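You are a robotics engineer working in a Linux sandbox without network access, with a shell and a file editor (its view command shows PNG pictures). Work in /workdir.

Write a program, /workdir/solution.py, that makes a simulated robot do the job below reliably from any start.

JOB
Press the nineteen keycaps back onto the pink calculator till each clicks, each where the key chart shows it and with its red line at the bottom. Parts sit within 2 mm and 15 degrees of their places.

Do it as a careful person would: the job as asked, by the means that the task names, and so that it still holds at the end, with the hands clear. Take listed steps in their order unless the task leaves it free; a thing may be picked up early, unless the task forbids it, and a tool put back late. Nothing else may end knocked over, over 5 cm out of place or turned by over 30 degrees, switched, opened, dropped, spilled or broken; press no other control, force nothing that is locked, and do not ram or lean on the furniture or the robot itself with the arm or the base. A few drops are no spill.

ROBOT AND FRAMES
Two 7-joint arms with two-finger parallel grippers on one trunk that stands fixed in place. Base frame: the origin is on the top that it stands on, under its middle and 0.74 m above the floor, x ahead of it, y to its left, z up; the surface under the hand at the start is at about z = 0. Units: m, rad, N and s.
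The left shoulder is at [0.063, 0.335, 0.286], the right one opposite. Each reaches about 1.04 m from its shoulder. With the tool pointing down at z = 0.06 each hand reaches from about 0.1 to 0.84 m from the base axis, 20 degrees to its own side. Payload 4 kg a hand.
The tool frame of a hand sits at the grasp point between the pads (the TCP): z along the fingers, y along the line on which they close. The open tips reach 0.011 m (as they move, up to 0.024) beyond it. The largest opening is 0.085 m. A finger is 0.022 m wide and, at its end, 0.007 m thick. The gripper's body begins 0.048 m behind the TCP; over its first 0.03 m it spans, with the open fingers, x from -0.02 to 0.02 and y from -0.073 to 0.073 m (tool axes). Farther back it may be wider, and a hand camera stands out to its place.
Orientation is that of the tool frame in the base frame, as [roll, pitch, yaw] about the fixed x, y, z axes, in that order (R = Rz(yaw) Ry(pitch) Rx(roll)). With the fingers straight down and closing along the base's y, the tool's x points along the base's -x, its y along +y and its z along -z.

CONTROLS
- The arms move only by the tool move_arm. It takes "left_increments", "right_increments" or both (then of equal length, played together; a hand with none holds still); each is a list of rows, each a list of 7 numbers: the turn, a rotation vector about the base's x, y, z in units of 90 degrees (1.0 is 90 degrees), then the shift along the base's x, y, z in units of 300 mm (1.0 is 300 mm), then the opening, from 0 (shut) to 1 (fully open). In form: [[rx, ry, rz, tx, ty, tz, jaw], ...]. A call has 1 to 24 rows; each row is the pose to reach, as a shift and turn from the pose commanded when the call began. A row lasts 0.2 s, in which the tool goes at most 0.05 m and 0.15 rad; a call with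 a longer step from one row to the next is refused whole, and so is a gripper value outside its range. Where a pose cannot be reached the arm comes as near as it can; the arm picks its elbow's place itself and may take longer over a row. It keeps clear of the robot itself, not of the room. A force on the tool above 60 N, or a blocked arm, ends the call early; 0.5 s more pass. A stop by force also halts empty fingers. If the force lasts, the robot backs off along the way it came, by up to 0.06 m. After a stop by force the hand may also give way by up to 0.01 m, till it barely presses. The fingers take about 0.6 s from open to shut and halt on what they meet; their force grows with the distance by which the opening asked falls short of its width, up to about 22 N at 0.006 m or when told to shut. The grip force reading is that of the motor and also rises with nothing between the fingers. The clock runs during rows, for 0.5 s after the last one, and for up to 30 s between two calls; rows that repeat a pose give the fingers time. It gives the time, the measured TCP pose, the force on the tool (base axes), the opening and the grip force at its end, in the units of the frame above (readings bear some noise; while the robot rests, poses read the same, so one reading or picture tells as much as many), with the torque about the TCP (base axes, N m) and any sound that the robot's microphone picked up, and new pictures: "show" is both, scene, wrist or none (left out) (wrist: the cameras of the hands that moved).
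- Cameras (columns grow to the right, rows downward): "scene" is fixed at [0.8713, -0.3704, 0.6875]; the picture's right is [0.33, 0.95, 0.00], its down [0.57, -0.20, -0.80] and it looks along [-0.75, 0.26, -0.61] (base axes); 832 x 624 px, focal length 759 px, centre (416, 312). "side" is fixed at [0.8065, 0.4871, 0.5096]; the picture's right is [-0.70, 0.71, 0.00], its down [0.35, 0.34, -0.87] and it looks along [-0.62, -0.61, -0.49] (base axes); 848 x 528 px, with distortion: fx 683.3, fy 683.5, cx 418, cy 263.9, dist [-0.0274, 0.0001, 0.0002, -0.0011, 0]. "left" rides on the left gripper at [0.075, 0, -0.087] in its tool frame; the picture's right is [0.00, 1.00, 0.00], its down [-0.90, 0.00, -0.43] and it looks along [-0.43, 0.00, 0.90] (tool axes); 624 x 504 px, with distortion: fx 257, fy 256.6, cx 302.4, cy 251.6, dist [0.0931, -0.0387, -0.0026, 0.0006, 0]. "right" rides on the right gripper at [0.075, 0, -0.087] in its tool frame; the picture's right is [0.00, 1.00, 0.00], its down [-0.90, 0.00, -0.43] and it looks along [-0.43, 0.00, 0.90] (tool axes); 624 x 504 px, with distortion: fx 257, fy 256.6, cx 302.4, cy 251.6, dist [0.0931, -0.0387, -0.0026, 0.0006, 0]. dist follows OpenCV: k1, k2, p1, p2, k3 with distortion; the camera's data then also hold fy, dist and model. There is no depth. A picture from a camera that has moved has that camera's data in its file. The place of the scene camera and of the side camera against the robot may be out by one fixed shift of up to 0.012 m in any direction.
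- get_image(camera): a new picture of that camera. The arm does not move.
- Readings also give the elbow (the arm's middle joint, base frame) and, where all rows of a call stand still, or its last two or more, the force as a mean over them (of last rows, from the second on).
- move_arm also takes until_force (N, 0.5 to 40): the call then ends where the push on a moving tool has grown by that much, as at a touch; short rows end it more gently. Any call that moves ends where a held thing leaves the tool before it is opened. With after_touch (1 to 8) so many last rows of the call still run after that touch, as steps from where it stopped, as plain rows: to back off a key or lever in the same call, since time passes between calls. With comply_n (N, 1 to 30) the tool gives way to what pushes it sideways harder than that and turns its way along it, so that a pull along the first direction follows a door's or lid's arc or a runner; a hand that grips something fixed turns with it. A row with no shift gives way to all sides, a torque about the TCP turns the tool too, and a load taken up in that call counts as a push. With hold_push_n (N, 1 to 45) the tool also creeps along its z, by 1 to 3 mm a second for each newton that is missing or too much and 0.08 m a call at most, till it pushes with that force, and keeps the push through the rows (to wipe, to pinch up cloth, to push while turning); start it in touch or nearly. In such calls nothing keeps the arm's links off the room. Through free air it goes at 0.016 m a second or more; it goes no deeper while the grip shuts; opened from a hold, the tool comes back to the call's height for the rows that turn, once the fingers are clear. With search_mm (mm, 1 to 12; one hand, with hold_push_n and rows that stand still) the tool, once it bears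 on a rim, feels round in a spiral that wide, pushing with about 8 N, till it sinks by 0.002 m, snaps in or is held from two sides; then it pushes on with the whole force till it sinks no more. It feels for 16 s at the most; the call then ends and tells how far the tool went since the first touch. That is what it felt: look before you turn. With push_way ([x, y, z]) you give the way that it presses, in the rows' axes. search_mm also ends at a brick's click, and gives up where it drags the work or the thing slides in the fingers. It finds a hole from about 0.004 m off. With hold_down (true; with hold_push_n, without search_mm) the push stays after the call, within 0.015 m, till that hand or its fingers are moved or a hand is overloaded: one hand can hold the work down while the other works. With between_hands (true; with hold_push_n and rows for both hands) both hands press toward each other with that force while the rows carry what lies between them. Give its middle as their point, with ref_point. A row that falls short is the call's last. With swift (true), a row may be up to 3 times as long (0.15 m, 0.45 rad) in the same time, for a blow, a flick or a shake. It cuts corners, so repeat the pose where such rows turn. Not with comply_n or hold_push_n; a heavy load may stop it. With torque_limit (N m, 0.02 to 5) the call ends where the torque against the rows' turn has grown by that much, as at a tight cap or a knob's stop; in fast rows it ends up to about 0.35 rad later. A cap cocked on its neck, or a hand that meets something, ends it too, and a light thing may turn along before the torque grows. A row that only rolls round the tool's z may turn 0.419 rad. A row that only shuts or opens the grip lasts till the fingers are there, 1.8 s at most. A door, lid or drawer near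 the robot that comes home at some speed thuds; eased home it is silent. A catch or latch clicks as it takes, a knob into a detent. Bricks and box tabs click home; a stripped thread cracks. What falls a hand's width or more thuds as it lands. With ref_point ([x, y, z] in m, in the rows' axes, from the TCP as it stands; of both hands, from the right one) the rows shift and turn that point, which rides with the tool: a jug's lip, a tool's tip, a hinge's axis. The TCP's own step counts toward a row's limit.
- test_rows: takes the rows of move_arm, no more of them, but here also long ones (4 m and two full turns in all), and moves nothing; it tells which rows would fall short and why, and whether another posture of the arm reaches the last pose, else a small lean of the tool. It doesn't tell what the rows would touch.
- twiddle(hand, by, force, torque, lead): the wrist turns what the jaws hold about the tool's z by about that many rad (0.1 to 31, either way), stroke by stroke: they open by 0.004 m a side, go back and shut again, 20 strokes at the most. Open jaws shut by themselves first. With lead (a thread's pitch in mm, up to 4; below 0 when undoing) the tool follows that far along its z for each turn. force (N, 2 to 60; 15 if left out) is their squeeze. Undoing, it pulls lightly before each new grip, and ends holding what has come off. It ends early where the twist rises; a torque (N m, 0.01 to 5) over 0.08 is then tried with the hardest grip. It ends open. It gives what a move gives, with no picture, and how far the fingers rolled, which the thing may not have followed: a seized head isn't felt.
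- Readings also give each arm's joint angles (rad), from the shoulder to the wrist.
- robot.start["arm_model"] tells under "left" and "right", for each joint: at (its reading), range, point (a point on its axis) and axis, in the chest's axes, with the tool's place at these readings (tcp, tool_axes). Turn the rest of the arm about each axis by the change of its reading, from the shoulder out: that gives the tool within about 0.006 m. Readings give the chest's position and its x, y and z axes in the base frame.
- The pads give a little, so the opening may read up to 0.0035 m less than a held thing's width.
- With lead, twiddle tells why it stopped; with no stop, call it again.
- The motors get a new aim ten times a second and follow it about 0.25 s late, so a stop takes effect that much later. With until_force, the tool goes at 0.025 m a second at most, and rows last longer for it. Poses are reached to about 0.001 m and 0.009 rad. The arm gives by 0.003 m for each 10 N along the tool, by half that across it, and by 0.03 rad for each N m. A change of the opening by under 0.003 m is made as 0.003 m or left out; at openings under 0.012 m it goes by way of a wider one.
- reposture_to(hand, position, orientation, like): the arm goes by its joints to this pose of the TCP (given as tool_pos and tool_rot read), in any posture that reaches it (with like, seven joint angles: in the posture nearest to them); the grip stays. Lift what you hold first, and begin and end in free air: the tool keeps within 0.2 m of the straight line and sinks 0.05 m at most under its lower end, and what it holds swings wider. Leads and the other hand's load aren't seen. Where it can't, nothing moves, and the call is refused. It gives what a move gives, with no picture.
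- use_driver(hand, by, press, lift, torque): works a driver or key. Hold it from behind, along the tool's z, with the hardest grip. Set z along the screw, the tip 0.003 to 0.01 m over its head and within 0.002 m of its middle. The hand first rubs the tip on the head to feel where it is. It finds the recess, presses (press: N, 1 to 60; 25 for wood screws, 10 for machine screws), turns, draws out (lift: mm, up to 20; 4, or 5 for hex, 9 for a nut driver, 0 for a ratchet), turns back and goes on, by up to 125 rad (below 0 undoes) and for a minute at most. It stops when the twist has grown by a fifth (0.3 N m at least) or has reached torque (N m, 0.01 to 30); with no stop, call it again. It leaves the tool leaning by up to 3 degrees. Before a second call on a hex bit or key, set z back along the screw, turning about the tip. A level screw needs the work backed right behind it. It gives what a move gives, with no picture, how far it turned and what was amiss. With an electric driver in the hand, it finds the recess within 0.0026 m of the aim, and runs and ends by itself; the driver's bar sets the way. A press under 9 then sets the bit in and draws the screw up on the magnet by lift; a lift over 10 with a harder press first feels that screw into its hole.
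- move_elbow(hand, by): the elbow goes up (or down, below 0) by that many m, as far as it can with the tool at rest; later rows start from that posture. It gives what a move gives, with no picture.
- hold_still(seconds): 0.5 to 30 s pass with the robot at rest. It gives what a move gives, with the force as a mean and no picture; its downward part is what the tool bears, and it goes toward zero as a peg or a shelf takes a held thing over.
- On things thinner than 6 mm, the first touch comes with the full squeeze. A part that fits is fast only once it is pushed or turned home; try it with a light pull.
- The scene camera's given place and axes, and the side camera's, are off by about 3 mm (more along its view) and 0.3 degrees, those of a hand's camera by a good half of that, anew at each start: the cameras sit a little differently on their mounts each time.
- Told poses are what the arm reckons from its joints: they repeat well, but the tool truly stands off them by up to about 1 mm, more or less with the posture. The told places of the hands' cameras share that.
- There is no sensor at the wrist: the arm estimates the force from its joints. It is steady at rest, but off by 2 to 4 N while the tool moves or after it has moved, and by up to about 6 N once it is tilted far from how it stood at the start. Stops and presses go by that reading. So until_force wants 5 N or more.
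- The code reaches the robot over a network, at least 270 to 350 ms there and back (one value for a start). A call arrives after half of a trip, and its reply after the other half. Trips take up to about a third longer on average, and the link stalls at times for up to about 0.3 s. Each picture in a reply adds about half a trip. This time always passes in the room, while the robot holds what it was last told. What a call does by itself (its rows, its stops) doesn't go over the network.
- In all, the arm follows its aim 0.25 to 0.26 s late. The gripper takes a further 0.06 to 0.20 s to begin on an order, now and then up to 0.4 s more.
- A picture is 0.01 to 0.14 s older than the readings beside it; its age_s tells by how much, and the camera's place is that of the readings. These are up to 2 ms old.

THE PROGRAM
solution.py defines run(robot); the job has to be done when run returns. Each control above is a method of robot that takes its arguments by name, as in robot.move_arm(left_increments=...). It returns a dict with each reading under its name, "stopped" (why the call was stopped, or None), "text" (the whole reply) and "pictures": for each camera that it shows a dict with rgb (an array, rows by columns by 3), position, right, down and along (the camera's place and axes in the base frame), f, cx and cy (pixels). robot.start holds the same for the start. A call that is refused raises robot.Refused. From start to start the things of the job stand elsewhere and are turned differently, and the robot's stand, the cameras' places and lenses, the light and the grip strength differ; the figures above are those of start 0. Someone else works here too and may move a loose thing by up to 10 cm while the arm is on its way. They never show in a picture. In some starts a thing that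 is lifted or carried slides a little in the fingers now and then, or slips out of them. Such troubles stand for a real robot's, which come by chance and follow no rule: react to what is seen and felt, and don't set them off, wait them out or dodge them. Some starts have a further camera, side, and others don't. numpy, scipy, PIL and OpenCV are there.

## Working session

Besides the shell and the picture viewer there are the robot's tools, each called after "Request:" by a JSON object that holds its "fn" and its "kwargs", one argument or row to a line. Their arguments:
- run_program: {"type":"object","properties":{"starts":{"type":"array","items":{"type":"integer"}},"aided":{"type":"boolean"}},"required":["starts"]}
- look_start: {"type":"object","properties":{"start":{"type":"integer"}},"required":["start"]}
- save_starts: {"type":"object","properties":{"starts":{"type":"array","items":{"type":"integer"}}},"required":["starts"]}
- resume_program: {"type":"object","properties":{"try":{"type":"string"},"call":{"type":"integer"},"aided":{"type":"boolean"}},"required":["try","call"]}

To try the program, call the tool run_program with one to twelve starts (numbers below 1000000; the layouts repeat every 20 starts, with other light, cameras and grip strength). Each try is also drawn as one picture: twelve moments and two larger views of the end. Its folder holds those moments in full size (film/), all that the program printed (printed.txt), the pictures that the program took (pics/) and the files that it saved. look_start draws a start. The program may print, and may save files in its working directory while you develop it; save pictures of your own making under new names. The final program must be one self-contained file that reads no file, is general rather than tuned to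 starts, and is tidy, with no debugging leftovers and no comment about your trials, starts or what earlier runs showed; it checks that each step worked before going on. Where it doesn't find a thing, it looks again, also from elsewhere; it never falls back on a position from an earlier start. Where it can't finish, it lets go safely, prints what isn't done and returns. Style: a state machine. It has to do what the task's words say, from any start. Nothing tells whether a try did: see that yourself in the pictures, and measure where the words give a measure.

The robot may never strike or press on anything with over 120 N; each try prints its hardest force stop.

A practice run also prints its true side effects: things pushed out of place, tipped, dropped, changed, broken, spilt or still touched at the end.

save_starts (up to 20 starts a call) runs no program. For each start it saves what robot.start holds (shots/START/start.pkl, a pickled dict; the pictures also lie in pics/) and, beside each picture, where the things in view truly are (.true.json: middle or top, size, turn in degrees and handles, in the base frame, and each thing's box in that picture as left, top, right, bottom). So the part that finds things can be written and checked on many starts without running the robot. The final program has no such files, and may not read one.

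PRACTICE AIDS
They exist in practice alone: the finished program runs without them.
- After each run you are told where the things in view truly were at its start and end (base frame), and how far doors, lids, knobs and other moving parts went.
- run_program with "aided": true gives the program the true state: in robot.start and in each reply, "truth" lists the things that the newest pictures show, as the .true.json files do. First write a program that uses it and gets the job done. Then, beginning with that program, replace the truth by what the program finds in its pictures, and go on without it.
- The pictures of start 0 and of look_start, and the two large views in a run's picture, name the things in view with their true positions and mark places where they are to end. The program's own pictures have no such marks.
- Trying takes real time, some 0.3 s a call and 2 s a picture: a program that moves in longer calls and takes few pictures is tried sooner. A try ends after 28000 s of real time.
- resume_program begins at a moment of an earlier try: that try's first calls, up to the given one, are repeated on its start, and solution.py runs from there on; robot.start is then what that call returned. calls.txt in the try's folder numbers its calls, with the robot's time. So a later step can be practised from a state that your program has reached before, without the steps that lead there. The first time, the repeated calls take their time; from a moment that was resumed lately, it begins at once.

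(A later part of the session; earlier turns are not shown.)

```bash
cd /workdir && cat src/30_board.py src/40_arms.py
```

```text
# ---------------------------------------------------------------------------------------------
# The keyboard
# ---------------------------------------------------------------------------------------------

KEY_OFFSETS = KEY_PITCH * np.array([((ROWS - 1) / 2 - row, (COLS - 1) / 2 - col, 0.0)
                                    for row in range(ROWS) for col in range(COLS)])


@dataclass
class Board:
    """The keyboard: the middle of its keys, and the way towards its display."""
    middle: np.ndarray
    yaw: float

    def keys(self, z):
        return at_height(self.middle, z) + KEY_OFFSETS @ spin(self.yaw).T

    def local(self, points):
        return (points - at_height(self.middle, 0.0)) @ spin(self.yaw)

    def covers(self, point, margin=0.0):
        along, across, _ = self.local(point)
        return BOARD_FRONT - margin < along < BOARD_BACK + margin and abs(across) < BOARD_SIDE + margin


@dataclass
class Sighting:
    """The keyboard as one picture shows it."""
    board: Board
    stems: dict                 # key -> pixel of its bare stem
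    caps: dict                  # key -> the cap that sits at its place
    unseen: set                 # keys in plain view that show neither


def find_pink(view):
    """The middle of the largest pink patch on the table, if it is large enough for the calculator."""
    step = 0.003
    grid = view.level_grid(0.015, step, 0.45)
    colours = view.colours(grid)
    red, yellow = tints(colours)
    seen = view.shows(grid)
    ground = seen & (colours[..., 1] > np.percentile(colours[..., 1][seen], 60))
    pink = (seen & (red - np.median(red[ground]) > 0.17) & (yellow - np.median(yellow[ground]) < 0.0)
            & (colours[..., 0] > 0.55 * np.median(colours[..., 0][ground])))
    pink = cv2.morphologyEx(pink.astype(np.uint8), cv2.MORPH_OPEN, np.ones((2, 2), np.uint8))
    pink = cv2.morphologyEx(pink, cv2.MORPH_CLOSE, np.ones((9, 9), np.uint8))
    count, labels, stats, _ = cv2.connectedComponentsWithStats(pink)
    if count < 2 or stats[1:, 4].max() * step ** 2 < 0.003:
        return None
    return grid[labels == 1 + stats[1:, 4].argmax()].mean(0)


def find_stems(view):
    """Pixels of the blue stems that stand whole and alone on their dark housings."""
    rgb = cv2.GaussianBlur(view.rgb, (0, 0), 0.5)
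    white = np.percentile(rgb[:int(view.finger_row)].reshape(-1, 3), 90, axis=0)
    blue = rgb[..., 2] / white[2] - rgb[..., 0] / white[0]
    count, labels, stats, _ = cv2.connectedComponentsWithStats((blue > 0.13).astype(np.uint8))
    stems = []
    for i in range(1, count):
        left, top, width, height, area = stats[i]
        if area < 9 or min(left, top) < 2 or left + width > blue.shape[1] - 2 or top + height > blue.shape[0] - 2:
            continue
        box = np.s_[top - 1:top + height + 1, left - 1:left + width + 1]
        peak = blue[box].max()
        weight = np.clip(blue[box] / peak * 5 - 1, 0, 1) * cv2.dilate((labels[box] == i).astype(np.uint8), None)
        v, u = np.mgrid[box]
        pixel = np.array([(weight * u).sum(), (weight * v).sum()]) / weight.sum()
        place = view.on_level(pixel, STEM_Z)[0]
        steps = view.pixels(place + np.array([[1e-3, 0, 0], [0, 1e-3, 0], [0, 0, 1e-3]])) - pixel
        outline = 25 * sum(abs(np.linalg.det(steps[list(pair)])) for pair in ((0, 1), (0, 2), (1, 2)))
        if peak > 0.2 and 0.62 < weight.sum() / outline < 1.7 and view.detail(place) > 550 and view.shows(place):
            stems.append(pixel)
    return np.array(stems).reshape(-1, 2)


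def fit_board(guess, stems, caps):
    """Moves a guess onto the stems and caps near its keys; returns it with what it matched."""
    board, at_stem, at_cap = guess, {}, {}
    for tolerance in (0.011, 0.006, 0.003, 0.0018):
        keys = board.keys(0.0)[:, :2]
        at_stem = {int(d.argmin()): i for i, stem in enumerate(stems)
                   if (d := np.linalg.norm(keys - stem[:2], axis=1)).min() < tolerance}
        at_cap = {cap.key: i for i, cap in enumerate(caps) if gap(keys[cap.key], cap.place) < tolerance}
        if len(at_stem) + len(at_cap) < 3:
            return None
        seen = np.array([stems[i][:2] for i in at_stem.values()] + [caps[i].place[:2] for i in at_cap.values()])
        model = KEY_OFFSETS[[*at_stem, *at_cap], :2]
        weight = 1 / (1 + (np.linalg.norm(seen - keys[[*at_stem, *at_cap]], axis=1) / (0.25 * tolerance)) ** 2)
        weight /= weight.sum()
        a, b = (model - weight @ model) @ [1, 1j], (seen - weight @ seen) @ [1, 1j]
        yaw = float(np.angle(weight @ (b * a.conj())))
        board = Board(at_height(weight @ seen - spin(yaw)[:2, :2] @ (weight @ model), 0.0), yaw)
    return board, at_stem, at_cap


def find_board(view, chart, guess=None):
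    """The keyboard from its bare stems and the caps on it; None unless the picture settles it."""
    pixels = find_stems(view)
    stems = view.on_level(pixels, STEM_Z) if len(pixels) else []
    caps = [cap for cap in find_caps(view, chart, SEATED_Z, reach=0.22) if view.shows(cap.place)]
    guesses = [] if guess is None else [guess]
    guesses += [Board(cap.place - spin(cap.yaw) @ KEY_OFFSETS[cap.key], cap.yaw) for cap in caps]
    fits = [fit for fit in (fit_board(g, stems, caps) for g in guesses) if fit]
    if not fits:
        return None
    board, at_stem, at_cap = max(fits, key=lambda fit: len(fit[1]) + 1.5 * len(fit[2]))
    keys = board.keys(SEATED_Z)
    on_keys = {key: cap for key in range(len(keys)) for cap in caps if gap(cap.place, keys[key]) < 0.006}
    unseen = {key for key in np.flatnonzero(view.shows(keys, 25)) if key not in at_stem and key not in on_keys}
    astray = [s for s in stems if board.covers(s, 0.03) and min(gap(s, key) for key in keys) > 0.006]
    if len(at_stem) + len(at_cap) < 5 or astray or len(unseen) > (3 if at_cap else 0):
        return None
    return Sighting(board, {key: pixels[i] for key, i in at_stem.items()}, on_keys, unseen)


def calibrate(views, sightings):
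    """The error of a hand camera's mount, from pictures of the keyboard at different turns of the wrist."""
    marks = []
    for view, sighting in zip(views, sightings):
        caps = {key: cap for key, cap in sighting.caps.items() if cap.key == key}
        marks.append((list(sighting.stems) + list(caps), [STEM_Z] * len(sighting.stems) + [SEATED_Z] * len(caps),
                      np.array([*sighting.stems.values(), *(view.pixels(cap.place) for cap in caps.values())])))

    def misses(x):
        keys, result = Board(x[:2], x[2]).keys(0.0), [x[3:6] / 0.005, x[6:] / 0.008]
        for view, (index, heights, pixels) in zip(views, marks):
            view.remount(x[3:])
            result.append((view.pixels(keys[index] + np.outer(heights, UP)) - pixels).ravel())
        return np.concatenate(result)

    first = sightings[0].board
    fit = least_squares(misses, [*first.middle[:2], first.yaw, *np.zeros(6)], loss="soft_l1", f_scale=0.5, x_scale=1e-3)
    return fit.x[3:] if np.median(np.abs(fit.fun)) < 0.5 and np.abs(fit.x[3:6]).max() < 0.007 else None


# ---------------------------------------------------------------------------------------------
# What stands on the table
# ---------------------------------------------------------------------------------------------

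def find_standing(views):
    """Points above the table that the first picture has in common with the others (a plane sweep)."""
    first = views[0]
    size = (first.rgb.shape[1], int(first.finger_row))

    def lens(view):
        return np.array([[view.focal[0], 0, view.centre[0]], [0, view.focal[1], view.centre[1]], [0, 0, 1]])

    def texture(view):
        log = np.log(cv2.GaussianBlur(view.rgb, (0, 0), 0.7) + 25)
        fine = cv2.undistort(log - cv2.GaussianBlur(log, (0, 0), 5), lens(view), view.dist)[:size[1]]
        return np.ascontiguousarray(fine)

    images = [texture(view) for view in views]
    back = first.axes.T @ np.linalg.inv(lens(first))
    drops = 1 / np.linspace(1 / 1.2, 1 / 0.11, 90)
    costs = np.zeros((len(drops), size[1], size[0]), np.float32)
    for cost, drop in zip(costs, drops):
        for view, image in zip(views[1:], images[1:]):
            warp = lens(view) @ view.axes @ (np.eye(3) - np.outer(first.position - view.position, UP) / drop) @ back
            moved = cv2.warpPerspective(image, warp, size, flags=cv2.INTER_LINEAR | cv2.WARP_INVERSE_MAP)
            cost += cv2.blur(cv2.absdiff(moved, images[0]).sum(-1), (7, 7)) / (len(views) - 1)
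    best, lowest = costs.argmin(0), costs.min(0)
    costs[np.abs(np.arange(len(drops), dtype=np.int16)[:, None, None] - best.astype(np.int16)) <= 3] = np.inf
    contrast = cv2.blur(np.abs(images[0]).sum(-1), (7, 7))
    sure = (lowest < 0.72 * costs.min(0)) & (lowest < 0.55 * contrast) & (np.abs(images[0]).sum(-1) > 0.15)
    v, u = np.nonzero(sure)
    rays = np.c_[u, v, np.ones(len(u))] @ back.T
    points = first.position - rays * (drops[best[v, u]] / rays[:, 2])[:, None]
    points = points[(points[:, 2] > 0.022) & (np.linalg.norm(points - first.position, axis=1) < 0.45)]
    points = points[cKDTree(points).query_ball_point(points, 0.007, return_length=True) >= 20]
    return np.unique(np.round(points / 0.004), axis=0) * 0.004


# ---------------------------------------------------------------------------------------------
# The arms
# ---------------------------------------------------------------------------------------------

FULL_OPENING = 0.085
TIP_REACH = 0.0243             # the finger tips beyond the TCP, when nearly shut
WRIST_BACK = 0.3338            # the wrist's centre behind the finger tips
WRIST_RANGE = (0.258, 0.715)   # its distance from the shoulder
ROW_SHIFT, ROW_TURN, CALL_ROWS = 0.045, 0.14, 22


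@dataclass
class Pose:
    """Fingers down: the point between their tips, their turn, and their lean about the closing line.

    At yaw 0 the camera is on the robot's side; a lean above 0 raises the camera.
    """
    tip: np.ndarray
    yaw: float
    lean: float = 0.0

    @property
    def axes(self):
        c, s = np.cos(self.lean), np.sin(self.lean)
        return spin(self.yaw) @ np.array([[-c, 0, -s], [0, 1, 0], [s, 0, -c]])

    @property
    def tcp(self):
        return self.tip - TIP_REACH * self.axes[:, 2]

    def shifted(self, shift):
        return Pose(self.tip + shift, self.yaw, self.lean)

    def at(self, z):
        return Pose(at_height(self.tip, z), self.yaw, self.lean)


class Arm:
    """One arm, moved by absolute poses."""

    def __init__(self, robot, name):
        self.robot, self.name = robot, name
        self.reply = robot.start
        model = robot.start["arm_model"][name]
        self.shoulder = np.array(robot.start["chest position"]) + model["point"][1] @ np.array(robot.start["chest axes"])
        self.side = np.sign(self.shoulder[1])
        self.mount = np.zeros(6)
        self.jaw = self.opening
        self.aim = self.tool

    @property
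    def tool(self):
        """The measured place and axes of the TCP."""
        return (np.array(self.reply[f"{self.name}_tool_pos"]),
                Rotation.from_euler("xyz", self.reply[f"{self.name}_tool_rot"]).as_matrix())

    @property
    def pose(self):
        place, axes = self.tool
        return Pose(place + TIP_REACH * axes[:, 2], np.arctan2(-axes[0, 1], axes[1, 1]), np.arctan2(axes[2, 0], -axes[2, 2]))

    @property
    def opening(self):
        return self.reply[f"{self.name}_opening"]

    @property
    def view(self):
        return View(self.reply["pictures"][self.name], self.mount)

    def polar(self, pose):
        """A pose as seen from the shoulder: distance, bearing, height, the wrist's twist, lean."""
        x, y, _ = pose.tip - self.shoulder
        bearing = np.arctan2(y, x)
        return np.array([np.hypot(x, y), bearing, pose.tip[2], (pose.yaw - bearing) % (2 * np.pi), pose.lean])

    def reaches(self, pose):
        wrist = pose.tip - WRIST_BACK * pose.axes[:, 2] - self.shoulder
        twist = (pose.yaw - np.arctan2(wrist[1], wrist[0])) % (2 * np.pi)
        return (WRIST_RANGE[0] < np.linalg.norm(wrist) < WRIST_RANGE[1] and np.hypot(*wrist[:2]) > 0.2
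                and abs(twist - np.pi) < np.pi - 0.5)

    def sweep(self, start, end, fine=1):
        """Poses a row apart along an arc round the shoulder, on which the wrist stays in its range."""
        a, b = self.polar(start), self.polar(end)
        change = b - a
        shift = np.linalg.norm([change[0], change[1] * max(a[0], b[0]), change[2]]) + TIP_REACH * abs(change[4])
        count = int(fine * max(shift / ROW_SHIFT, np.hypot(change[1] + change[3], change[4]) / ROW_TURN)) + 1
        return [Pose(at_height(self.shoulder + distance * heading(bearing), z), twist + bearing, lean)
                for distance, bearing, z, twist, lean in np.linspace(a, b, count + 1)[1:]]

    def path(self, stops, start=None):
        poses = []
        for stop in stops:
            poses += self.sweep(poses[-1] if poses else start or self.pose, stop)
        return poses

    def rows(self, poses):
        place, axes = self.aim
        return {f"{self.name}_increments": [
            [*(Rotation.from_matrix(pose.axes @ axes.T).as_rotvec() / (np.pi / 2)).tolist(),
             *((pose.tcp - place) / 0.3).tolist(), float(min(self.jaw / FULL_OPENING, 1.0))] for pose in poses]}

    def can_play(self, poses):
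        stride = len(poses) // CALL_ROWS + 1
        return "every row is in reach" in self.robot.test_rows(**self.rows(poses[::-stride][::-1]))["text"]

    def play(self, poses, look=False, **options):
        """Plays poses as rows; tells whether they ran to their end."""
        for first in range(0, len(poses), CALL_ROWS):
            part = poses[first:first + CALL_ROWS]
            if look and first + CALL_ROWS >= len(poses):
                part, options = part + part[-1:], {**options, "show": "wrist"}
            self.reply = self.robot.move_arm(**self.rows(part), **options)
            self.aim = part[-1].tcp, part[-1].axes
            if self.reply["stopped"] or "out of reach" in self.reply["text"]:
                self.aim = self.tool
                return False
        return True

    def move(self, *stops, jaw=None, look=False, **options):
        self.jaw = self.jaw if jaw is None else jaw
        return self.play(self.path(stops), look, **options)
```

```bash
cd /workdir && cat src/50_table.py src/60_plan.py
```

```text
# ---------------------------------------------------------------------------------------------
# What is known of the table, and the room that a hand needs on it
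# ---------------------------------------------------------------------------------------------

PICK_JAW, RELEASE_JAW = 0.030, 0.026


def marked(points, margin):
    """Obstacles are rows of x, y, z and the distance to keep from that point."""
    points = np.reshape(points, (-1, 3))
    return np.c_[points, np.full(len(points), margin)]


def rings(middle, radius, heights, count=12):
    return [at_height(middle + radius * heading(angle), z)
            for angle in np.linspace(0, 2 * np.pi, count, endpoint=False) for z in heights]


def patch(origin, along, across, step):
    """Points on a rectangle, given by a corner and its two sides."""
    a, b = (np.linspace(0, 1, int(np.linalg.norm(side) / step) + 2) for side in (along, across))
    return origin + a[:, None, None] * along + b[None, :, None] * across


def clearance(pose, obstacles, jaw=PICK_JAW):
    """The room to spare round the hand at this pose, and on its way there along the fingers."""
    half = jaw / 2
    rear, front, side, foot = np.array([                 # towards the camera, sideways, above the tips
        (-0.011, 0.011, half + 0.0075, 0.0),             # pads
        (-0.014, 0.014, half + 0.016, 0.020),            # fingers
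        (-0.020, 0.020, half + 0.034, 0.037),
        (-0.020, 0.020, 0.068, 0.060),
        (-0.040, 0.040, 0.045, 0.075),                   # body
        (0.000, 0.100, 0.025, 0.088),                    # camera
        (-0.048, 0.098, 0.048, 0.150)]).T[:, :, None]    # wrist
    x, y, z = ((obstacles[:, :3] - pose.tip) @ pose.axes).T
    outside = np.maximum([np.maximum(rear - x, x - front), np.abs(y) - side, foot + z], 0.0)
    return float((np.linalg.norm(outside, axis=0).min(0) - obstacles[:, 3]).min(initial=1.0))


class Table:
    """What the pictures have shown so far."""

    def __init__(self, arms):
        self.chart = None
        self.board = None
        self.mounted = set()        # keys with their cap on the stem
        self.loose = []             # caps that lie face up on the table
        self.spots = []             # places where caps have lain, so where the table is bare and level
        self.standing = np.zeros((0, 3))
        self.robot = marked([rings(arm.shoulder, 0.047, (0.03, 0.1, 0.2, 0.3)) for arm in arms]
                            + [rings(np.zeros(3), 0.06, (0.03, 0.1, 0.25, 0.45))], 0.015)

    def tall(self):
        """The obstacles that a travelling hand may meet."""
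        parts = [self.robot, marked(self.standing, 0.007), marked(self.standing * [1, 1, 0.4], 0.003)]
        if self.chart:
            up, left, _ = self.chart.axes
            corner = self.chart.origin - 0.056 * up - 0.080 * left
            parts.append(marked(patch(corner, 0.146 * up, 0.160 * left, 0.008), 0.004))
        return np.vstack(parts)

    def obstacles(self, but=None):
        """All obstacles but one cap."""
        along, across = spin(self.board.yaw).T[:2]
        corner = self.board.middle - BOARD_SIDE * across
        keys = patch(corner + BOARD_FRONT * along + SEATED_Z * UP, (DISPLAY_FRONT - BOARD_FRONT) * along,
                     2 * BOARD_SIDE * across, 0.008)
        display = patch(corner + DISPLAY_FRONT * along + DISPLAY_Z * UP, (BOARD_BACK - DISPLAY_FRONT) * along,
                        2 * BOARD_SIDE * across, 0.008)
        caps = [at_height(cap.place, 1.0e-2) for cap in self.loose if cap is not but]
        return np.vstack([self.tall(), marked(keys, 0.002), marked(display, 0.002), marked(caps, CAP_RADIUS + 0.0015)])

    def note_board(self, view):
        sighting = find_board(view, self.chart, self.board)
        if sighting:
            self.board = sighting.board
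            self.mounted |= {key for key, cap in sighting.caps.items() if cap.key == key}
            self.mounted -= set(sighting.stems)
            self.standing = self.standing[[z > DISPLAY_Z + 0.015 or not self.board.covers(np.array([x, y, z]), 0.015)
                                           for x, y, z in self.standing]]
        return sighting

    def note_caps(self, view):
        """Takes in the caps that the view shows on the table, and returns them."""
        seen = [cap for cap in find_caps(view, self.chart, CAP_HEIGHT)
                if abs(rim_height(view, cap.place) - CAP_HEIGHT) < 0.06 * view.position[2]
                and not self.board.covers(view.on_level(view.pixels(cap.place), SEATED_Z)[0], -0.008)]
        for cap in seen:
            there = [old for old in self.loose if gap(old.place, cap.place) < 0.014]
            if there and there[0].detail > 1.15 * cap.detail and gap(there[0].place, cap.place) < 0.006:
                continue
            self.loose = [old for old in self.loose if gap(old.place, cap.place) >= 0.014
                          and not (old.key == cap.key and old.sure and cap.sure)] + [cap]
            if all(gap(spot, cap.place) > 0.015 for spot in self.spots):
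                self.spots.append(at_height(cap.place, 0.0))
        return seen

    def forget(self, cap):
        self.loose = [other for other in self.loose if other is not cap]

    def wanted(self):
        """The loose caps paired with the bare keys that they are most like."""
        keys = [key for key in range(ROWS * COLS) if key not in self.mounted]
        if not self.loose or not keys:
            return []
        caps, columns = linear_sum_assignment([cap.fits[keys] for cap in self.loose], maximize=True)
        return [(self.loose[i], self.loose[i].key if self.loose[i].sure else keys[j]) for i, j in zip(caps, columns)]


# ---------------------------------------------------------------------------------------------
# Planning
# ---------------------------------------------------------------------------------------------

CRUISE_Z = 0.048               # at this height the tips and a held cap pass over the calculator
SURVEY_Z = 0.25
GRIP_DEPTH = 0.0035            # how far the tips reach down a cap on its way to the stem
RELEASE_Z = SEATED_Z + 0.0005  # the tips stay above the neighbouring caps
YAWS = np.linspace(-np.pi, np.pi, 24, endpoint=False)


@dataclass
class Grip:
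    """A way to hold a cap."""
    arm: Arm
    cap: Cap
    key: int
    pose: Pose
    direct: bool                # whether the cap can go from this grip to its stem

    def carried_to(self, place, yaw):
        """The hand's pose that brings the cap's face to this place and turn."""
        turn = yaw - self.cap.yaw
        return Pose(place + spin(turn) @ (self.pose.tip - self.cap.place), self.pose.yaw + turn, self.pose.lean)


def lifted(pose):
    """The pose drawn back along the fingers to the cruising height."""
    return pose.shifted((CRUISE_Z - pose.tip[2]) / pose.axes[2, 2] * pose.axes[:, 2])


def workable(arm, pose):
    return arm.reaches(pose) and arm.reaches(lifted(pose))


def nearby(obstacles, point):
    return obstacles[np.linalg.norm(obstacles[:, :2] - point[:2], axis=1) < 0.3]


def effort(arm, pose):
    """A cost for the wrist's turn and the hand's way to a pose."""
    return 0.25 * abs(arm.polar(pose)[3] - arm.polar(arm.pose)[3]) + 3.0 * gap(pose.tip, arm.pose.tip)


def over_key(table, grip):
    return grip.carried_to(table.board.keys(RELEASE_Z + GRIP_DEPTH)[grip.key], table.board.yaw)


def direct_grips(table, arm, cap, key):
    """Upright grips, with their costs, from which this arm brings the cap to its stem."""
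    obstacles, tall = nearby(table.obstacles(but=cap), cap.place), nearby(table.tall(), table.board.middle)
    for yaw in YAWS:
        grip = Grip(arm, cap, key, Pose(cap.place - GRIP_DEPTH * UP, yaw), True)
        goal = over_key(table, grip)
        if workable(arm, grip.pose) and workable(arm, goal):
            room = min(clearance(grip.pose, obstacles), clearance(goal, tall))
            keys_in_view = min((table.board.middle - goal.tip) @ goal.axes[:, 0], 0.0)
            if room > 0:
                yield effort(arm, grip.pose) - 150 * min(room, 0.008) - 10 * keys_in_view, grip


def relay_grips(table, arm, cap, key):
    """Deep grips, with their costs, that serve to bring the cap to a better place."""
    obstacles = nearby(table.obstacles(but=cap), cap.place)
    for lean in (0.0, 0.25, -0.25, 0.45, -0.45, 0.6, -0.55):
        for yaw in YAWS:
            pose = Pose(at_height(cap.place, 0.002 + 0.011 * abs(np.sin(lean))), yaw, lean)
            if workable(arm, pose) and (room := clearance(pose, obstacles)) > 0:
                cost = effort(arm, pose) - 200 * min(room, 0.012) + 2 * abs(lean)
                yield cost, Grip(arm, cap, key, pose, False)


def stopovers(table, arms, grip):
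    """Poses, the nearest first, that set a held cap down where it can be gripped for its stem."""
    obstacles = table.obstacles(but=grip.cap)
    for spot in sorted(table.spots, key=lambda spot: gap(spot, grip.arm.pose.tip) + gap(spot, table.board.middle)):
        around = nearby(obstacles, spot)
        if (np.linalg.norm(around[:, :2] - spot[:2], axis=1) - around[:, 3]).min(initial=1.0) < 0.026:
            continue
        for turn in sorted(YAWS[::2], key=abs):
            cap = Cap(at_height(spot, CAP_HEIGHT), grip.cap.yaw + turn, grip.cap.fits, grip.cap.detail)
            pose = grip.carried_to(cap.place, cap.yaw)
            if (workable(grip.arm, pose) and clearance(pose, around) > 0.004
                    and any(any(direct_grips(table, arm, cap, grip.key)) for arm in arms)):
                yield pose
                break


def viewpoints(table, arm, target, height):
    """Poses, with their costs, from which the target is in the clear part of the picture."""
    tall = nearby(table.tall(), target)
    for rise, aside in [(rise, aside) for rise in (0.0, 0.05, 0.11) for aside in (0.0, -0.07, 0.07)]:
        for yaw in YAWS:
            pose = Pose(at_height(target + spin(yaw) @ [0.055, aside, 0.0], height + rise), yaw)
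            if arm.reaches(pose) and clearance(pose, tall) > 0.012:
                yield effort(arm, pose) + 25 * rise + 12 * abs(aside), pose


def route(table, arm, goal):
    """The lowest way to a pose that keeps well clear of what stands on the table."""
    start, tall = arm.pose, table.tall()
    ways = []
    for height in (CRUISE_Z, 0.08, 0.12, 0.16, 0.2, SURVEY_Z):
        a, b = (pose.at(max(pose.tip[2], height)) for pose in (start, goal))
        room = min(clearance(pose, tall) for pose in [a, *arm.sweep(a, b, fine=3)])
        stops = [pose for pose, near in ((a, start), (b, goal)) if pose.tip[2] > near.tip[2] + 0.003] + [goal]
        ways.append((min(room, 0.015) - 0.03 * height, stops))
        if room > 0.015:
            break
    return arm.path(max(ways, key=lambda way: way[0])[1])
```

```bash
cd /workdir && cat src/70_job.py; cat work/debug.py; cat work/lib.py; cat work/odd.py
```

```text
# ---------------------------------------------------------------------------------------------
# The job, as a state machine: each state is a method that returns the next one
# ---------------------------------------------------------------------------------------------

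LOOKOUTS = [np.array([x, y, 0.0]) for x, ys in ((0.30, (-0.2, -0.4, 0.0, 0.2, 0.4)), (0.16, (0.15, -0.15, -0.48, 0.48)),
                                                (0.46, (0.4, 0.2, 0.0, -0.2, -0.4))) for y in ys]
MAX_STEPS = 900


class Job:
    def __init__(self, robot):
        self.arms = [Arm(robot, name) for name in ("right", "left")]
        self.arm = self.arms[0]         # the arm at work
        self.table = Table(self.arms)
        self.overview = []              # the pictures of the first look round
        self.parked, self.calibrated = set(), set()
        self.barred = []                # arms and poses that proved out of reach
        self.grip = None
        self.holding = False
        self.clicked = set()
        self.tries = Counter()

    def run(self):
        state = self.survey
        for _ in range(MAX_STEPS):
            DEBUG(self, state.__name__)
            state = state()
            if state is None:
                break
        self.finish()

    # Moving and looking -----------------------------------------------------------------------

    def park(self, arm):
        for bearing in (0.6, 0.3, 0.0):
            tip = at_height(arm.shoulder + 0.42 * heading(bearing * arm.side), 0.33)
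            poses = route(self.table, arm, Pose(tip, bearing * arm.side + np.clip(arm.polar(arm.pose)[3], 1.0, 5.2)))
            if arm.can_play(poses) and arm.play(poses):
                self.parked.add(arm)
                return

    def travel(self, arm, goal):
        """Takes a hand to a pose and a picture there, with the other arm out of the way."""
        for other in self.arms:
            if other is not arm and other not in self.parked:
                self.park(other)
        if not self.holding:
            arm.jaw = PICK_JAW
        poses = route(self.table, arm, goal)
        if not arm.can_play(poses):
            DEBUG(self, "barred", arm.name, goal.tip.round(3), round(arm.polar(goal)[3], 2), goal.lean)
            self.barred.append((arm, goal))
            return False
        self.arm = arm
        self.parked.discard(arm)
        return arm.play(poses, look=True)

    def cheapest(self, options):
        """The cheapest of (cost, arm, pose, choice) that is not known to be out of reach."""
        def allowed(arm, pose):
            return not any(arm is other and gap(pose.tip, barred.tip) < 0.02 and abs(wrap(pose.yaw - barred.yaw)) < 0.4
                           and abs(pose.lean - barred.lean) < 0.05 and pose.tip[2] < barred.tip[2] + 0.02
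                           for other, barred in self.barred)
        ranked = sorted(options, key=lambda option: option[0] + 1.5 * (option[1] is not self.arm))
        return next((choice for _, arm, pose, choice in ranked if allowed(arm, pose)), None)

    def look_at(self, target, height, arms=None):
        """A picture of the target from about this height, or None."""
        arms = arms or ([self.arm] if self.holding else self.arms)
        options = [(cost, arm, pose, (arm, pose)) for arm in arms for cost, pose in viewpoints(self.table, arm, target, height)]
        for _ in range(5):
            choice = self.cheapest(options)
            if choice and self.travel(*choice):
                return self.arm.view
        return None

    def note(self, view):
        sighting = self.table.note_board(view)
        return sighting, self.table.note_caps(view)

    # Getting to know the table ----------------------------------------------------------------

    def survey(self):
        """Maps what stands on the table, from three pictures a small step apart at each station."""
        right, left = self.arms
        for arm, y, yaw in ((right, -0.35, 0.55), (left, -0.02, 0.0), (left, 0.30, 0.55)):
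            station, views = Pose(np.array([0.42, y, SURVEY_Z]), yaw), []
            for step in ([0, 0, 0], [0, 0.04, 0], [-0.04, 0, 0]):
                if self.travel(arm, station.shifted(step)):
                    views.append(arm.view)
            if len(views) > 1:
                self.table.standing = np.vstack([self.table.standing, find_standing(views)])
            self.overview += views[::2]
        return self.read_chart

    def read_chart(self):
        glimpses = [chart.origin for chart in map(find_chart, self.overview) if chart]
        targets = glimpses[:2] + LOOKOUTS
        for _ in range(2 * len(LOOKOUTS)):
            if not targets:
                break
            view = self.look_at(targets.pop(0), 0.17)
            chart = view and find_chart(view)
            if chart and chart.whole and (chart.detail > 850 or self.tries["chart"] > 1):
                self.table.chart = chart
                self.overview.append(view)
                return self.find_keyboard
            if chart and self.tries["chart"] < 6:
                self.tries["chart"] += 1
                targets.insert(0, chart.origin + 0.01 * (self.tries["chart"] - 1) * heading(2.4 * self.tries["chart"]))
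        print("The key chart was not found.")
        return None

    def find_keyboard(self):
        first = self.table.board is None
        hints = [hint for hint in map(find_pink, self.overview) if hint is not None] if first else []
        rounds = ([] if first else [self.table.board.middle]) + LOOKOUTS
        sighting = None
        while not sighting and (hints or rounds):
            if hints:
                view = self.look_at(hints.pop(0), 0.1)
                sighting = view and self.table.note_board(view)
            elif (view := self.look_at(rounds.pop(0), 0.2)) and (hint := find_pink(view)) is not None:
                hints = [hint, hint + [-0.03, 0.0, 0.0]]
        if not sighting:
            print("The calculator was not found.")
            return None
        if first:
            self.clicked = set(self.table.mounted)
            for view in self.overview:
                self.table.note_caps(view)
        self.table.note_caps(self.arm.view)
        return self.carry if self.holding else self.choose

    def calibrate(self):
        """Finds how the working hand's camera sits, from three sides of the keyboard."""
        arm, views, sightings = self.grip.arm, [], []
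        self.tries[arm] += 1
        middle = self.table.board.middle
        bearing = arm.polar(Pose(middle, 0.0))[1]
        for twist in sorted((1.4, 2.9, 4.4), reverse=bool(arm.polar(arm.pose)[3] > 2.9)):
            pose = Pose(at_height(middle + 0.05 * heading(bearing + twist), 0.08), bearing + twist)
            if arm.reaches(pose) and clearance(pose, self.table.tall()) > 0.012 and self.travel(arm, pose):
                view = arm.view
                if sighting := self.note(view)[0]:
                    views.append(view)
                    sightings.append(sighting)
        mount = calibrate(views, sightings) if len(views) > 1 else None
        DEBUG(self, "mount", len(views), None if mount is None else (mount * 1e3).round(1))
        if mount is not None:
            arm.mount = mount
        if mount is not None or self.tries[arm] > 1:
            self.calibrated.add(arm)
        return self.choose if views else self.find_keyboard

    def search(self):
        """Looks over the table again for caps that are missing."""
        self.tries["search"] += 1
        if self.tries["search"] > len(LOOKOUTS):
            return self.inspect
        if view := self.look_at(LOOKOUTS[self.tries["search"] - 1], 0.14):
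            self.note(view)
        return self.choose

    # One cap ----------------------------------------------------------------------------------

    def best_grip(self, wanted):
        for grips in (direct_grips, relay_grips):
            grip = self.cheapest((cost, arm, lifted(grip.pose), grip) for arm in self.arms for cap, key in wanted
                                 for cost, grip in grips(self.table, arm, cap, key))
            if grip:
                return grip
        return None

    def choose(self):
        if len(self.table.mounted) == ROWS * COLS:
            return self.inspect
        self.grip = self.best_grip([(cap, key) for cap, key in self.table.wanted() if self.tries[key] < 8])
        if self.grip is None:
            return self.search
        return self.approach if self.grip.arm in self.calibrated else self.calibrate

    def approach(self):
        """Goes over the cap and makes sure that it is still there, and which one it is."""
        grip = self.grip
        if not self.travel(grip.arm, lifted(grip.pose)):
            return self.choose
        self.table.forget(grip.cap)
        self.note(grip.arm.view)
        self.grip = self.best_grip([(cap, key) for cap, key in self.table.wanted() if gap(cap.place, grip.cap.place) < 0.014])
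        if self.grip is None or self.grip.arm is not grip.arm or (grip.direct and not self.grip.direct):
            self.tries[grip.key] += 1
            return self.choose
        return self.pick if abs(wrap(self.grip.pose.yaw - grip.pose.yaw)) < 0.6 else self.approach

    def pick(self):
        grip, arm = self.grip, self.arm
        self.tries[grip.key] += 1
        arm.move(lifted(grip.pose))
        arrived = arm.move(grip.pose, until_force=10) and np.linalg.norm(arm.pose.tip - grip.pose.tip) < 0.0015
        if arrived:
            arm.move(grip.pose, jaw=0.0)
        if not arrived or not self.cap_between_fingers():
            arm.move(grip.pose if arrived else arm.pose, jaw=PICK_JAW)
            arm.move(lifted(arm.pose))
            return self.approach
        pose = arm.pose
        aside = (grip.cap.place - pose.tip) @ pose.axes[:, 1] * pose.axes[:, 1]
        self.table.forget(grip.cap)
        self.grip = replace(grip, cap=replace(grip.cap, place=grip.cap.place - aside), pose=pose)
        self.holding = True
        arm.move(lifted(grip.pose))
        return self.carry if grip.direct else self.set_down

    def cap_between_fingers(self):
        return abs(self.arm.opening - 2 * CAP_RADIUS) < 0.003

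    def carry(self):
        """Brings the cap over its stem, or as near it as leaves the keyboard in view."""
        if not self.cap_between_fingers():
            return self.dropped
        goal = over_key(self.table, self.grip).at(CRUISE_Z)
        towards_camera = goal.axes[:, 0]
        hover = goal.shifted(min((self.table.board.middle - goal.tip) @ towards_camera + 0.005, 0.0) * towards_camera)
        self.tries["carry", self.grip.key] += 1
        if self.tries["carry", self.grip.key] % 5 == 0 or not all(
                workable(self.arm, pose) and clearance(pose, self.table.tall()) > 0 for pose in (goal.at(RELEASE_Z), hover)):
            return self.set_down
        return self.line_up if self.travel(self.arm, hover) else self.set_down

    def held_cap(self, view):
        """The cap in the fingers as the picture shows it, and how far it has slid since it was gripped."""
        grip, pose = self.grip, self.arm.pose
        place = pose.tip + pose.axes @ grip.pose.axes.T @ (grip.cap.place - grip.pose.tip)
        cap = self.table.chart.read(view, place, grip.cap.yaw + pose.yaw - grip.pose.yaw)
        DEBUG(self, "held", cap.key, round(cap.fit, 2), ((cap.place - place) @ pose.axes * 1e3).round(1)[:2],
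              round(np.degrees(wrap(cap.yaw - grip.cap.yaw - pose.yaw + grip.pose.yaw)), 1))
        return cap, gap(cap.place, place) if cap.fits[grip.key] > max(0.7, cap.fit - 0.025) else np.inf

    def line_up(self):
        """Measures the held cap against the keyboard in one picture."""
        if not self.cap_between_fingers():
            return self.dropped
        view, planned = self.arm.view, over_key(self.table, self.grip)
        cap, slid = self.held_cap(view)
        if slid > 0.0015:
            return self.set_down
        sighting, _ = self.note(view)
        if not sighting:
            return self.find_keyboard
        if self.grip.key in self.table.mounted:
            return self.set_down
        self.grip = replace(self.grip, cap=cap, pose=self.arm.pose)
        return self.lower if gap(over_key(self.table, self.grip).tip, planned.tip) < 0.008 else self.carry

    def lower(self):
        """Sets the cap on its stem, and looks once more before letting go."""
        arm, goal = self.arm, over_key(self.table, self.grip).at(RELEASE_Z)
        arm.move(goal.at(CRUISE_Z), goal.at(RELEASE_Z + 0.007))
        arrived = arm.move(goal, look=True) and arm.pose.tip[2] < RELEASE_Z + 0.0009
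        if not self.cap_between_fingers():
            return self.dropped
        if arrived:
            self.table.note_board(arm.view)
            cap, slid = self.held_cap(arm.view)
            DEBUG(self, "miss", cap and ((cap.place - self.table.board.keys(0)[self.grip.key]) * 1e3).round(1)[:2])
            if slid < 0.0015 and gap(cap.place, self.table.board.keys(0.0)[self.grip.key]) < 0.0015:
                arm.move(goal, jaw=RELEASE_JAW)
                self.holding = False
                return self.press
        arm.move(goal.at(CRUISE_Z))
        return self.carry

    def press(self):
        """Presses the cap home with shut fingers, harder each time till it clicks."""
        arm, key = self.arm, self.grip.key
        above = Pose(self.table.board.keys(SEATED_Z + 0.008)[key], arm.pose.yaw)
        arm.move(above)
        arm.move(above, jaw=0.0)
        for depth in (0.005, 0.008, 0.011):
            arm.move(above.at(SEATED_Z), above.at(SEATED_Z - depth))
            DEBUG(self, "press", depth, "snap" in arm.reply["text"])
            if "snap" in arm.reply["text"] or abs(arm.pose.tip[2] - SEATED_Z) > 0.003:
                break
        if "snap" in arm.reply["text"]:
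            self.clicked.add(key)
            self.table.mounted.add(key)
        arm.move(above.at(CRUISE_Z))
        return self.choose if key in self.clicked else self.inspect

    def set_down(self):
        """Puts the held cap on a bare spot, to be gripped anew."""
        arm = self.arm
        for pose in stopovers(self.table, self.arms, self.grip):
            if not self.cap_between_fingers():
                return self.dropped
            if self.travel(arm, lifted(pose)) and self.cap_between_fingers():
                self.note(arm.view)
                if clearance(pose, self.table.obstacles()) > 0.002:
                    break
        else:
            return self.dropped if not self.cap_between_fingers() else None
        arm.move(pose.shifted(0.0003 * UP), until_force=6)
        arm.move(arm.pose, jaw=PICK_JAW)
        self.holding = False
        arm.move(lifted(pose), look=True)
        self.note(arm.view)
        return self.choose

    def dropped(self):
        """Looks where the cap has fallen."""
        self.holding = False
        place = self.arm.pose.tip
        self.arm.move(self.arm.pose.at(max(place[2], CRUISE_Z)), look=True)
        if view := self.look_at(place, 0.09):
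            self.note(view)
        return self.choose

    # The end ----------------------------------------------------------------------------------

    def inspect(self):
        """Checks each key against the chart."""
        self.tries["inspect"] += 1
        view = self.look_at(self.table.board.middle, 0.08)
        sighting = view and self.note(view)[0]
        if sighting:
            keys = sighting.board.keys(0.0)
            DEBUG(self, "final", [(k, c.key, round(gap(c.place, keys[k]) * 1e3, 1), round(np.degrees(wrap(c.yaw - sighting.board.yaw)))) for k, c in sighting.caps.items()])
        if len(self.table.mounted) < ROWS * COLS and self.tries["search"] <= len(LOOKOUTS):
            return self.choose
        return None

    def finish(self):
        for arm in self.arms:
            if arm not in self.parked:
                self.park(arm)
        missing = [divmod(key, COLS) for key in range(ROWS * COLS) if key not in self.clicked]
        print("Not done: " + ", ".join(f"row {row + 1} key {col + 1}" for row, col in missing) if missing
              else "All caps have clicked home.")


def run(robot):
    Job(robot).run()


def DEBUG(job, *what):
    a = job.arm
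    g = job.grip
    r = a.reply
    with open("debug.txt", "a") as f:
        print(f"{r['time']:6.1f}", a.name[0], *what, "|", f"#{PICS[0]}", (a.pose.tip * 1e3).round(1), f"tw{a.polar(a.pose)[3]:.2f} q7 {r[a.name + '_joint angles'][6]:.2f} ln{a.pose.lean:.2f} op{a.opening * 1e3:.1f}",
              f"key {g.key} {'D' if g.direct else 'R'}" if g else "", len(job.table.loose), len(job.table.mounted), r["stopped"] or "", "SHORT" if "out of reach" in r["text"] else "", [k for k in r if k.startswith("heard")] and r.get("heard") or "", file=f)


PICS = [0]
_run = run


def run(robot):
    class Counted:
        start, Refused = robot.start, robot.Refused

        def __getattr__(self, name):
            def call(**kw):
                r = getattr(robot, name)(**kw)
                PICS[0] += len(r.get("pictures") or {})
                if name == "test_rows" and "every row is in reach" not in r["text"]:
                    with open("debug.txt", "a") as f:
                        print("   0.0 - test", r["text"].split("(", 1)[-1][:110], "|", file=f)
                return r
            return call
    _run(Counted())
import glob,pickle,numpy as np,cv2,sys,time
def load_src():
    return ''.join(open(f).read() for f in sorted(glob.glob('/workdir/src/*.py')))
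open('/workdir/work/sol.py','w').write(load_src())
sys.path.insert(0,'/workdir/work')
from sol import *
def pics(run):
    log=pickle.load(open(f'/workdir/runs/{run}/log.pkl','rb'))
    return [p for r in log for k,p in (r.get('pictures') or {}).items() if k in('left','right')]
NAMES='ON 7 8 9 / C 4 5 6 x % 1 2 3 - 00 0 . = +'.split()
import json,os
from PIL import Image
def shot(path):
    path=path if path.startswith('/') else '/workdir/runs/'+path
    path=path.removesuffix('.png')
    p=json.load(open(path+'.json')); p['rgb']=np.array(Image.open(path+'.png').convert('RGB')); return p
def shots(run):
    return [(os.path.basename(f)[:-4],shot(f)) for f in sorted(glob.glob(f'/workdir/runs/{run}/pics/*.png')) if f.endswith(('left.png','right.png')) and not os.path.basename(f).startswith('000')]
def chart_of(run):
    best=None
    for n,p in shots(run)[:20]:
        c=find_chart(View(p))
        if c and c.whole and (best is None or c.detail>best.detail): best=c
    return best
def at_time(run,t):
    """picture name nearest to robot time t"""
    import re
    calls=[(int(l.split()[0]),float(l.split()[1])) for l in open(f'/workdir/runs/{run}/calls.txt')]
    return min(calls,key=lambda c:abs(c[1]-t))[0]
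def tip_of(v):
    R=np.array([[0,1,0],[-0.9026,0,-0.4305],[-0.4305,0,0.9026]])
    ax=v.axes.T@R
    return v.position+ax@np.array([-0.075,0,0.087+0.0243]),ax
def pic_at(run,t):
    """the last picture taken at or before robot time t (pictures are numbered by step, calls.txt by call)"""
    calls=[l.split() for l in open(f'/workdir/runs/{run}/calls.txt')]
    return calls
def names(run):
    return [os.path.basename(f)[:-4] for f in sorted(glob.glob(f'/workdir/runs/{run}/pics/*.png'),key=lambda f:int(os.path.basename(f).split('_')[0])) if f.endswith(('left.png','right.png')) and not os.path.basename(f).startswith('000')]
def near_pics(run,xyz,tol=1.0):
    out=[]
    for n in names(run):
        p=json.load(open(f'/workdir/runs/{run}/pics/{n}.json')); p['rgb']=np.zeros((2,2,3))
        if np.linalg.norm(tip_of(View(p))[0]*1e3-xyz)<tol: out.append(n)
    return out
def sheet(run,ns,box=None,scale=1,cols=3,out='/workdir/work/a.png',gain=1.0):
    ims=[]
    for n in ns:
        if isinstance(n,int): n=names(run)[n-1]
        im=cv2.imread(f'/workdir/runs/{run}/pics/{n}.png')
        if box: im=im[box[1]:box[3],box[0]:box[2]]
        im=cv2.resize((im*gain).clip(0,255).astype('u1'),None,fx=scale,fy=scale,interpolation=cv2.INTER_CUBIC)
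        cv2.putText(im,n,(3,14),0,0.5,(0,0,255),1); ims.append(im)
    while len(ims)%cols: ims.append(ims[0]*0)
    cv2.imwrite(out,np.vstack([np.hstack(ims[i:i+cols]) for i in range(0,len(ims),cols)]))
import sys,re,glob
# prints non-routine lines of debug.txt
NEXT={'survey':['read_chart'],'read_chart':['find_keyboard'],'find_keyboard':['choose'],'calibrate':['choose'],'choose':['approach','calibrate','inspect'],'approach':['pick'],'pick':['carry'],'carry':['line_up'],'line_up':['lower'],'lower':['press'],'press':['choose']}
def odd(path,maxn=60):
    prev=None;out=[];last=None
    for l in open(path):
        l=l.rstrip(); w=l.split(); tag=w[2]
        show=False
        if w[3]=='|':
            if prev and tag not in NEXT.get(prev,[]): show=True; l=l.replace(tag,prev+'>'+tag,1)
            if prev in('search',) or tag=='search': show=prev=='choose' and last!='search'; 
            if prev=='set_down' and tag=='choose': show=False
            if tag!='choose': last=tag
            prev=tag
        elif tag=='held':
            m=re.match(r'.*held (\S+) (\S+) \[\s*(\S+)\s+(\S+)\s*\] (\S+)',l); f,x,y,a=map(float,m.groups()[1:])
            show=f<0.85 or max(abs(x),abs(y))>0.95 or abs(a)>5
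        elif tag=='miss':
            m=re.findall(r'-?\d+\.\d*',l.split('|')[0].split('miss')[1]); show=not m or max(abs(float(x)) for x in m)>1.1
        elif tag=='press': show='0.005 True' not in l
        elif tag=='mount': show='mount 3 [' not in l
        elif tag=='final':
            T=eval(l.split('final')[1].split('|')[0]); l=f"{w[0]} final n={len(T)} wrong={[t for t in T if t[0]!=t[1]]} maxoff={max(t[2] for t in T)} maxturn={max(abs(t[3]) for t in T)}"; show=True
        else: show=True
        if show or 'SHORT' in l: out.append(re.sub(r' +',' ',re.sub(r'q7 \S+ |ln-?0.0[01] ','',l))[:170])
    print('==',path.split('/')[-2],len(out))
    print('\n'.join(out[:maxn]))
n=int(sys.argv[2]) if len(sys.argv)>2 else 40
for p in sorted(glob.glob(f'/workdir/runs/{sys.argv[1]}*/debug.txt')): odd(p,n)
```

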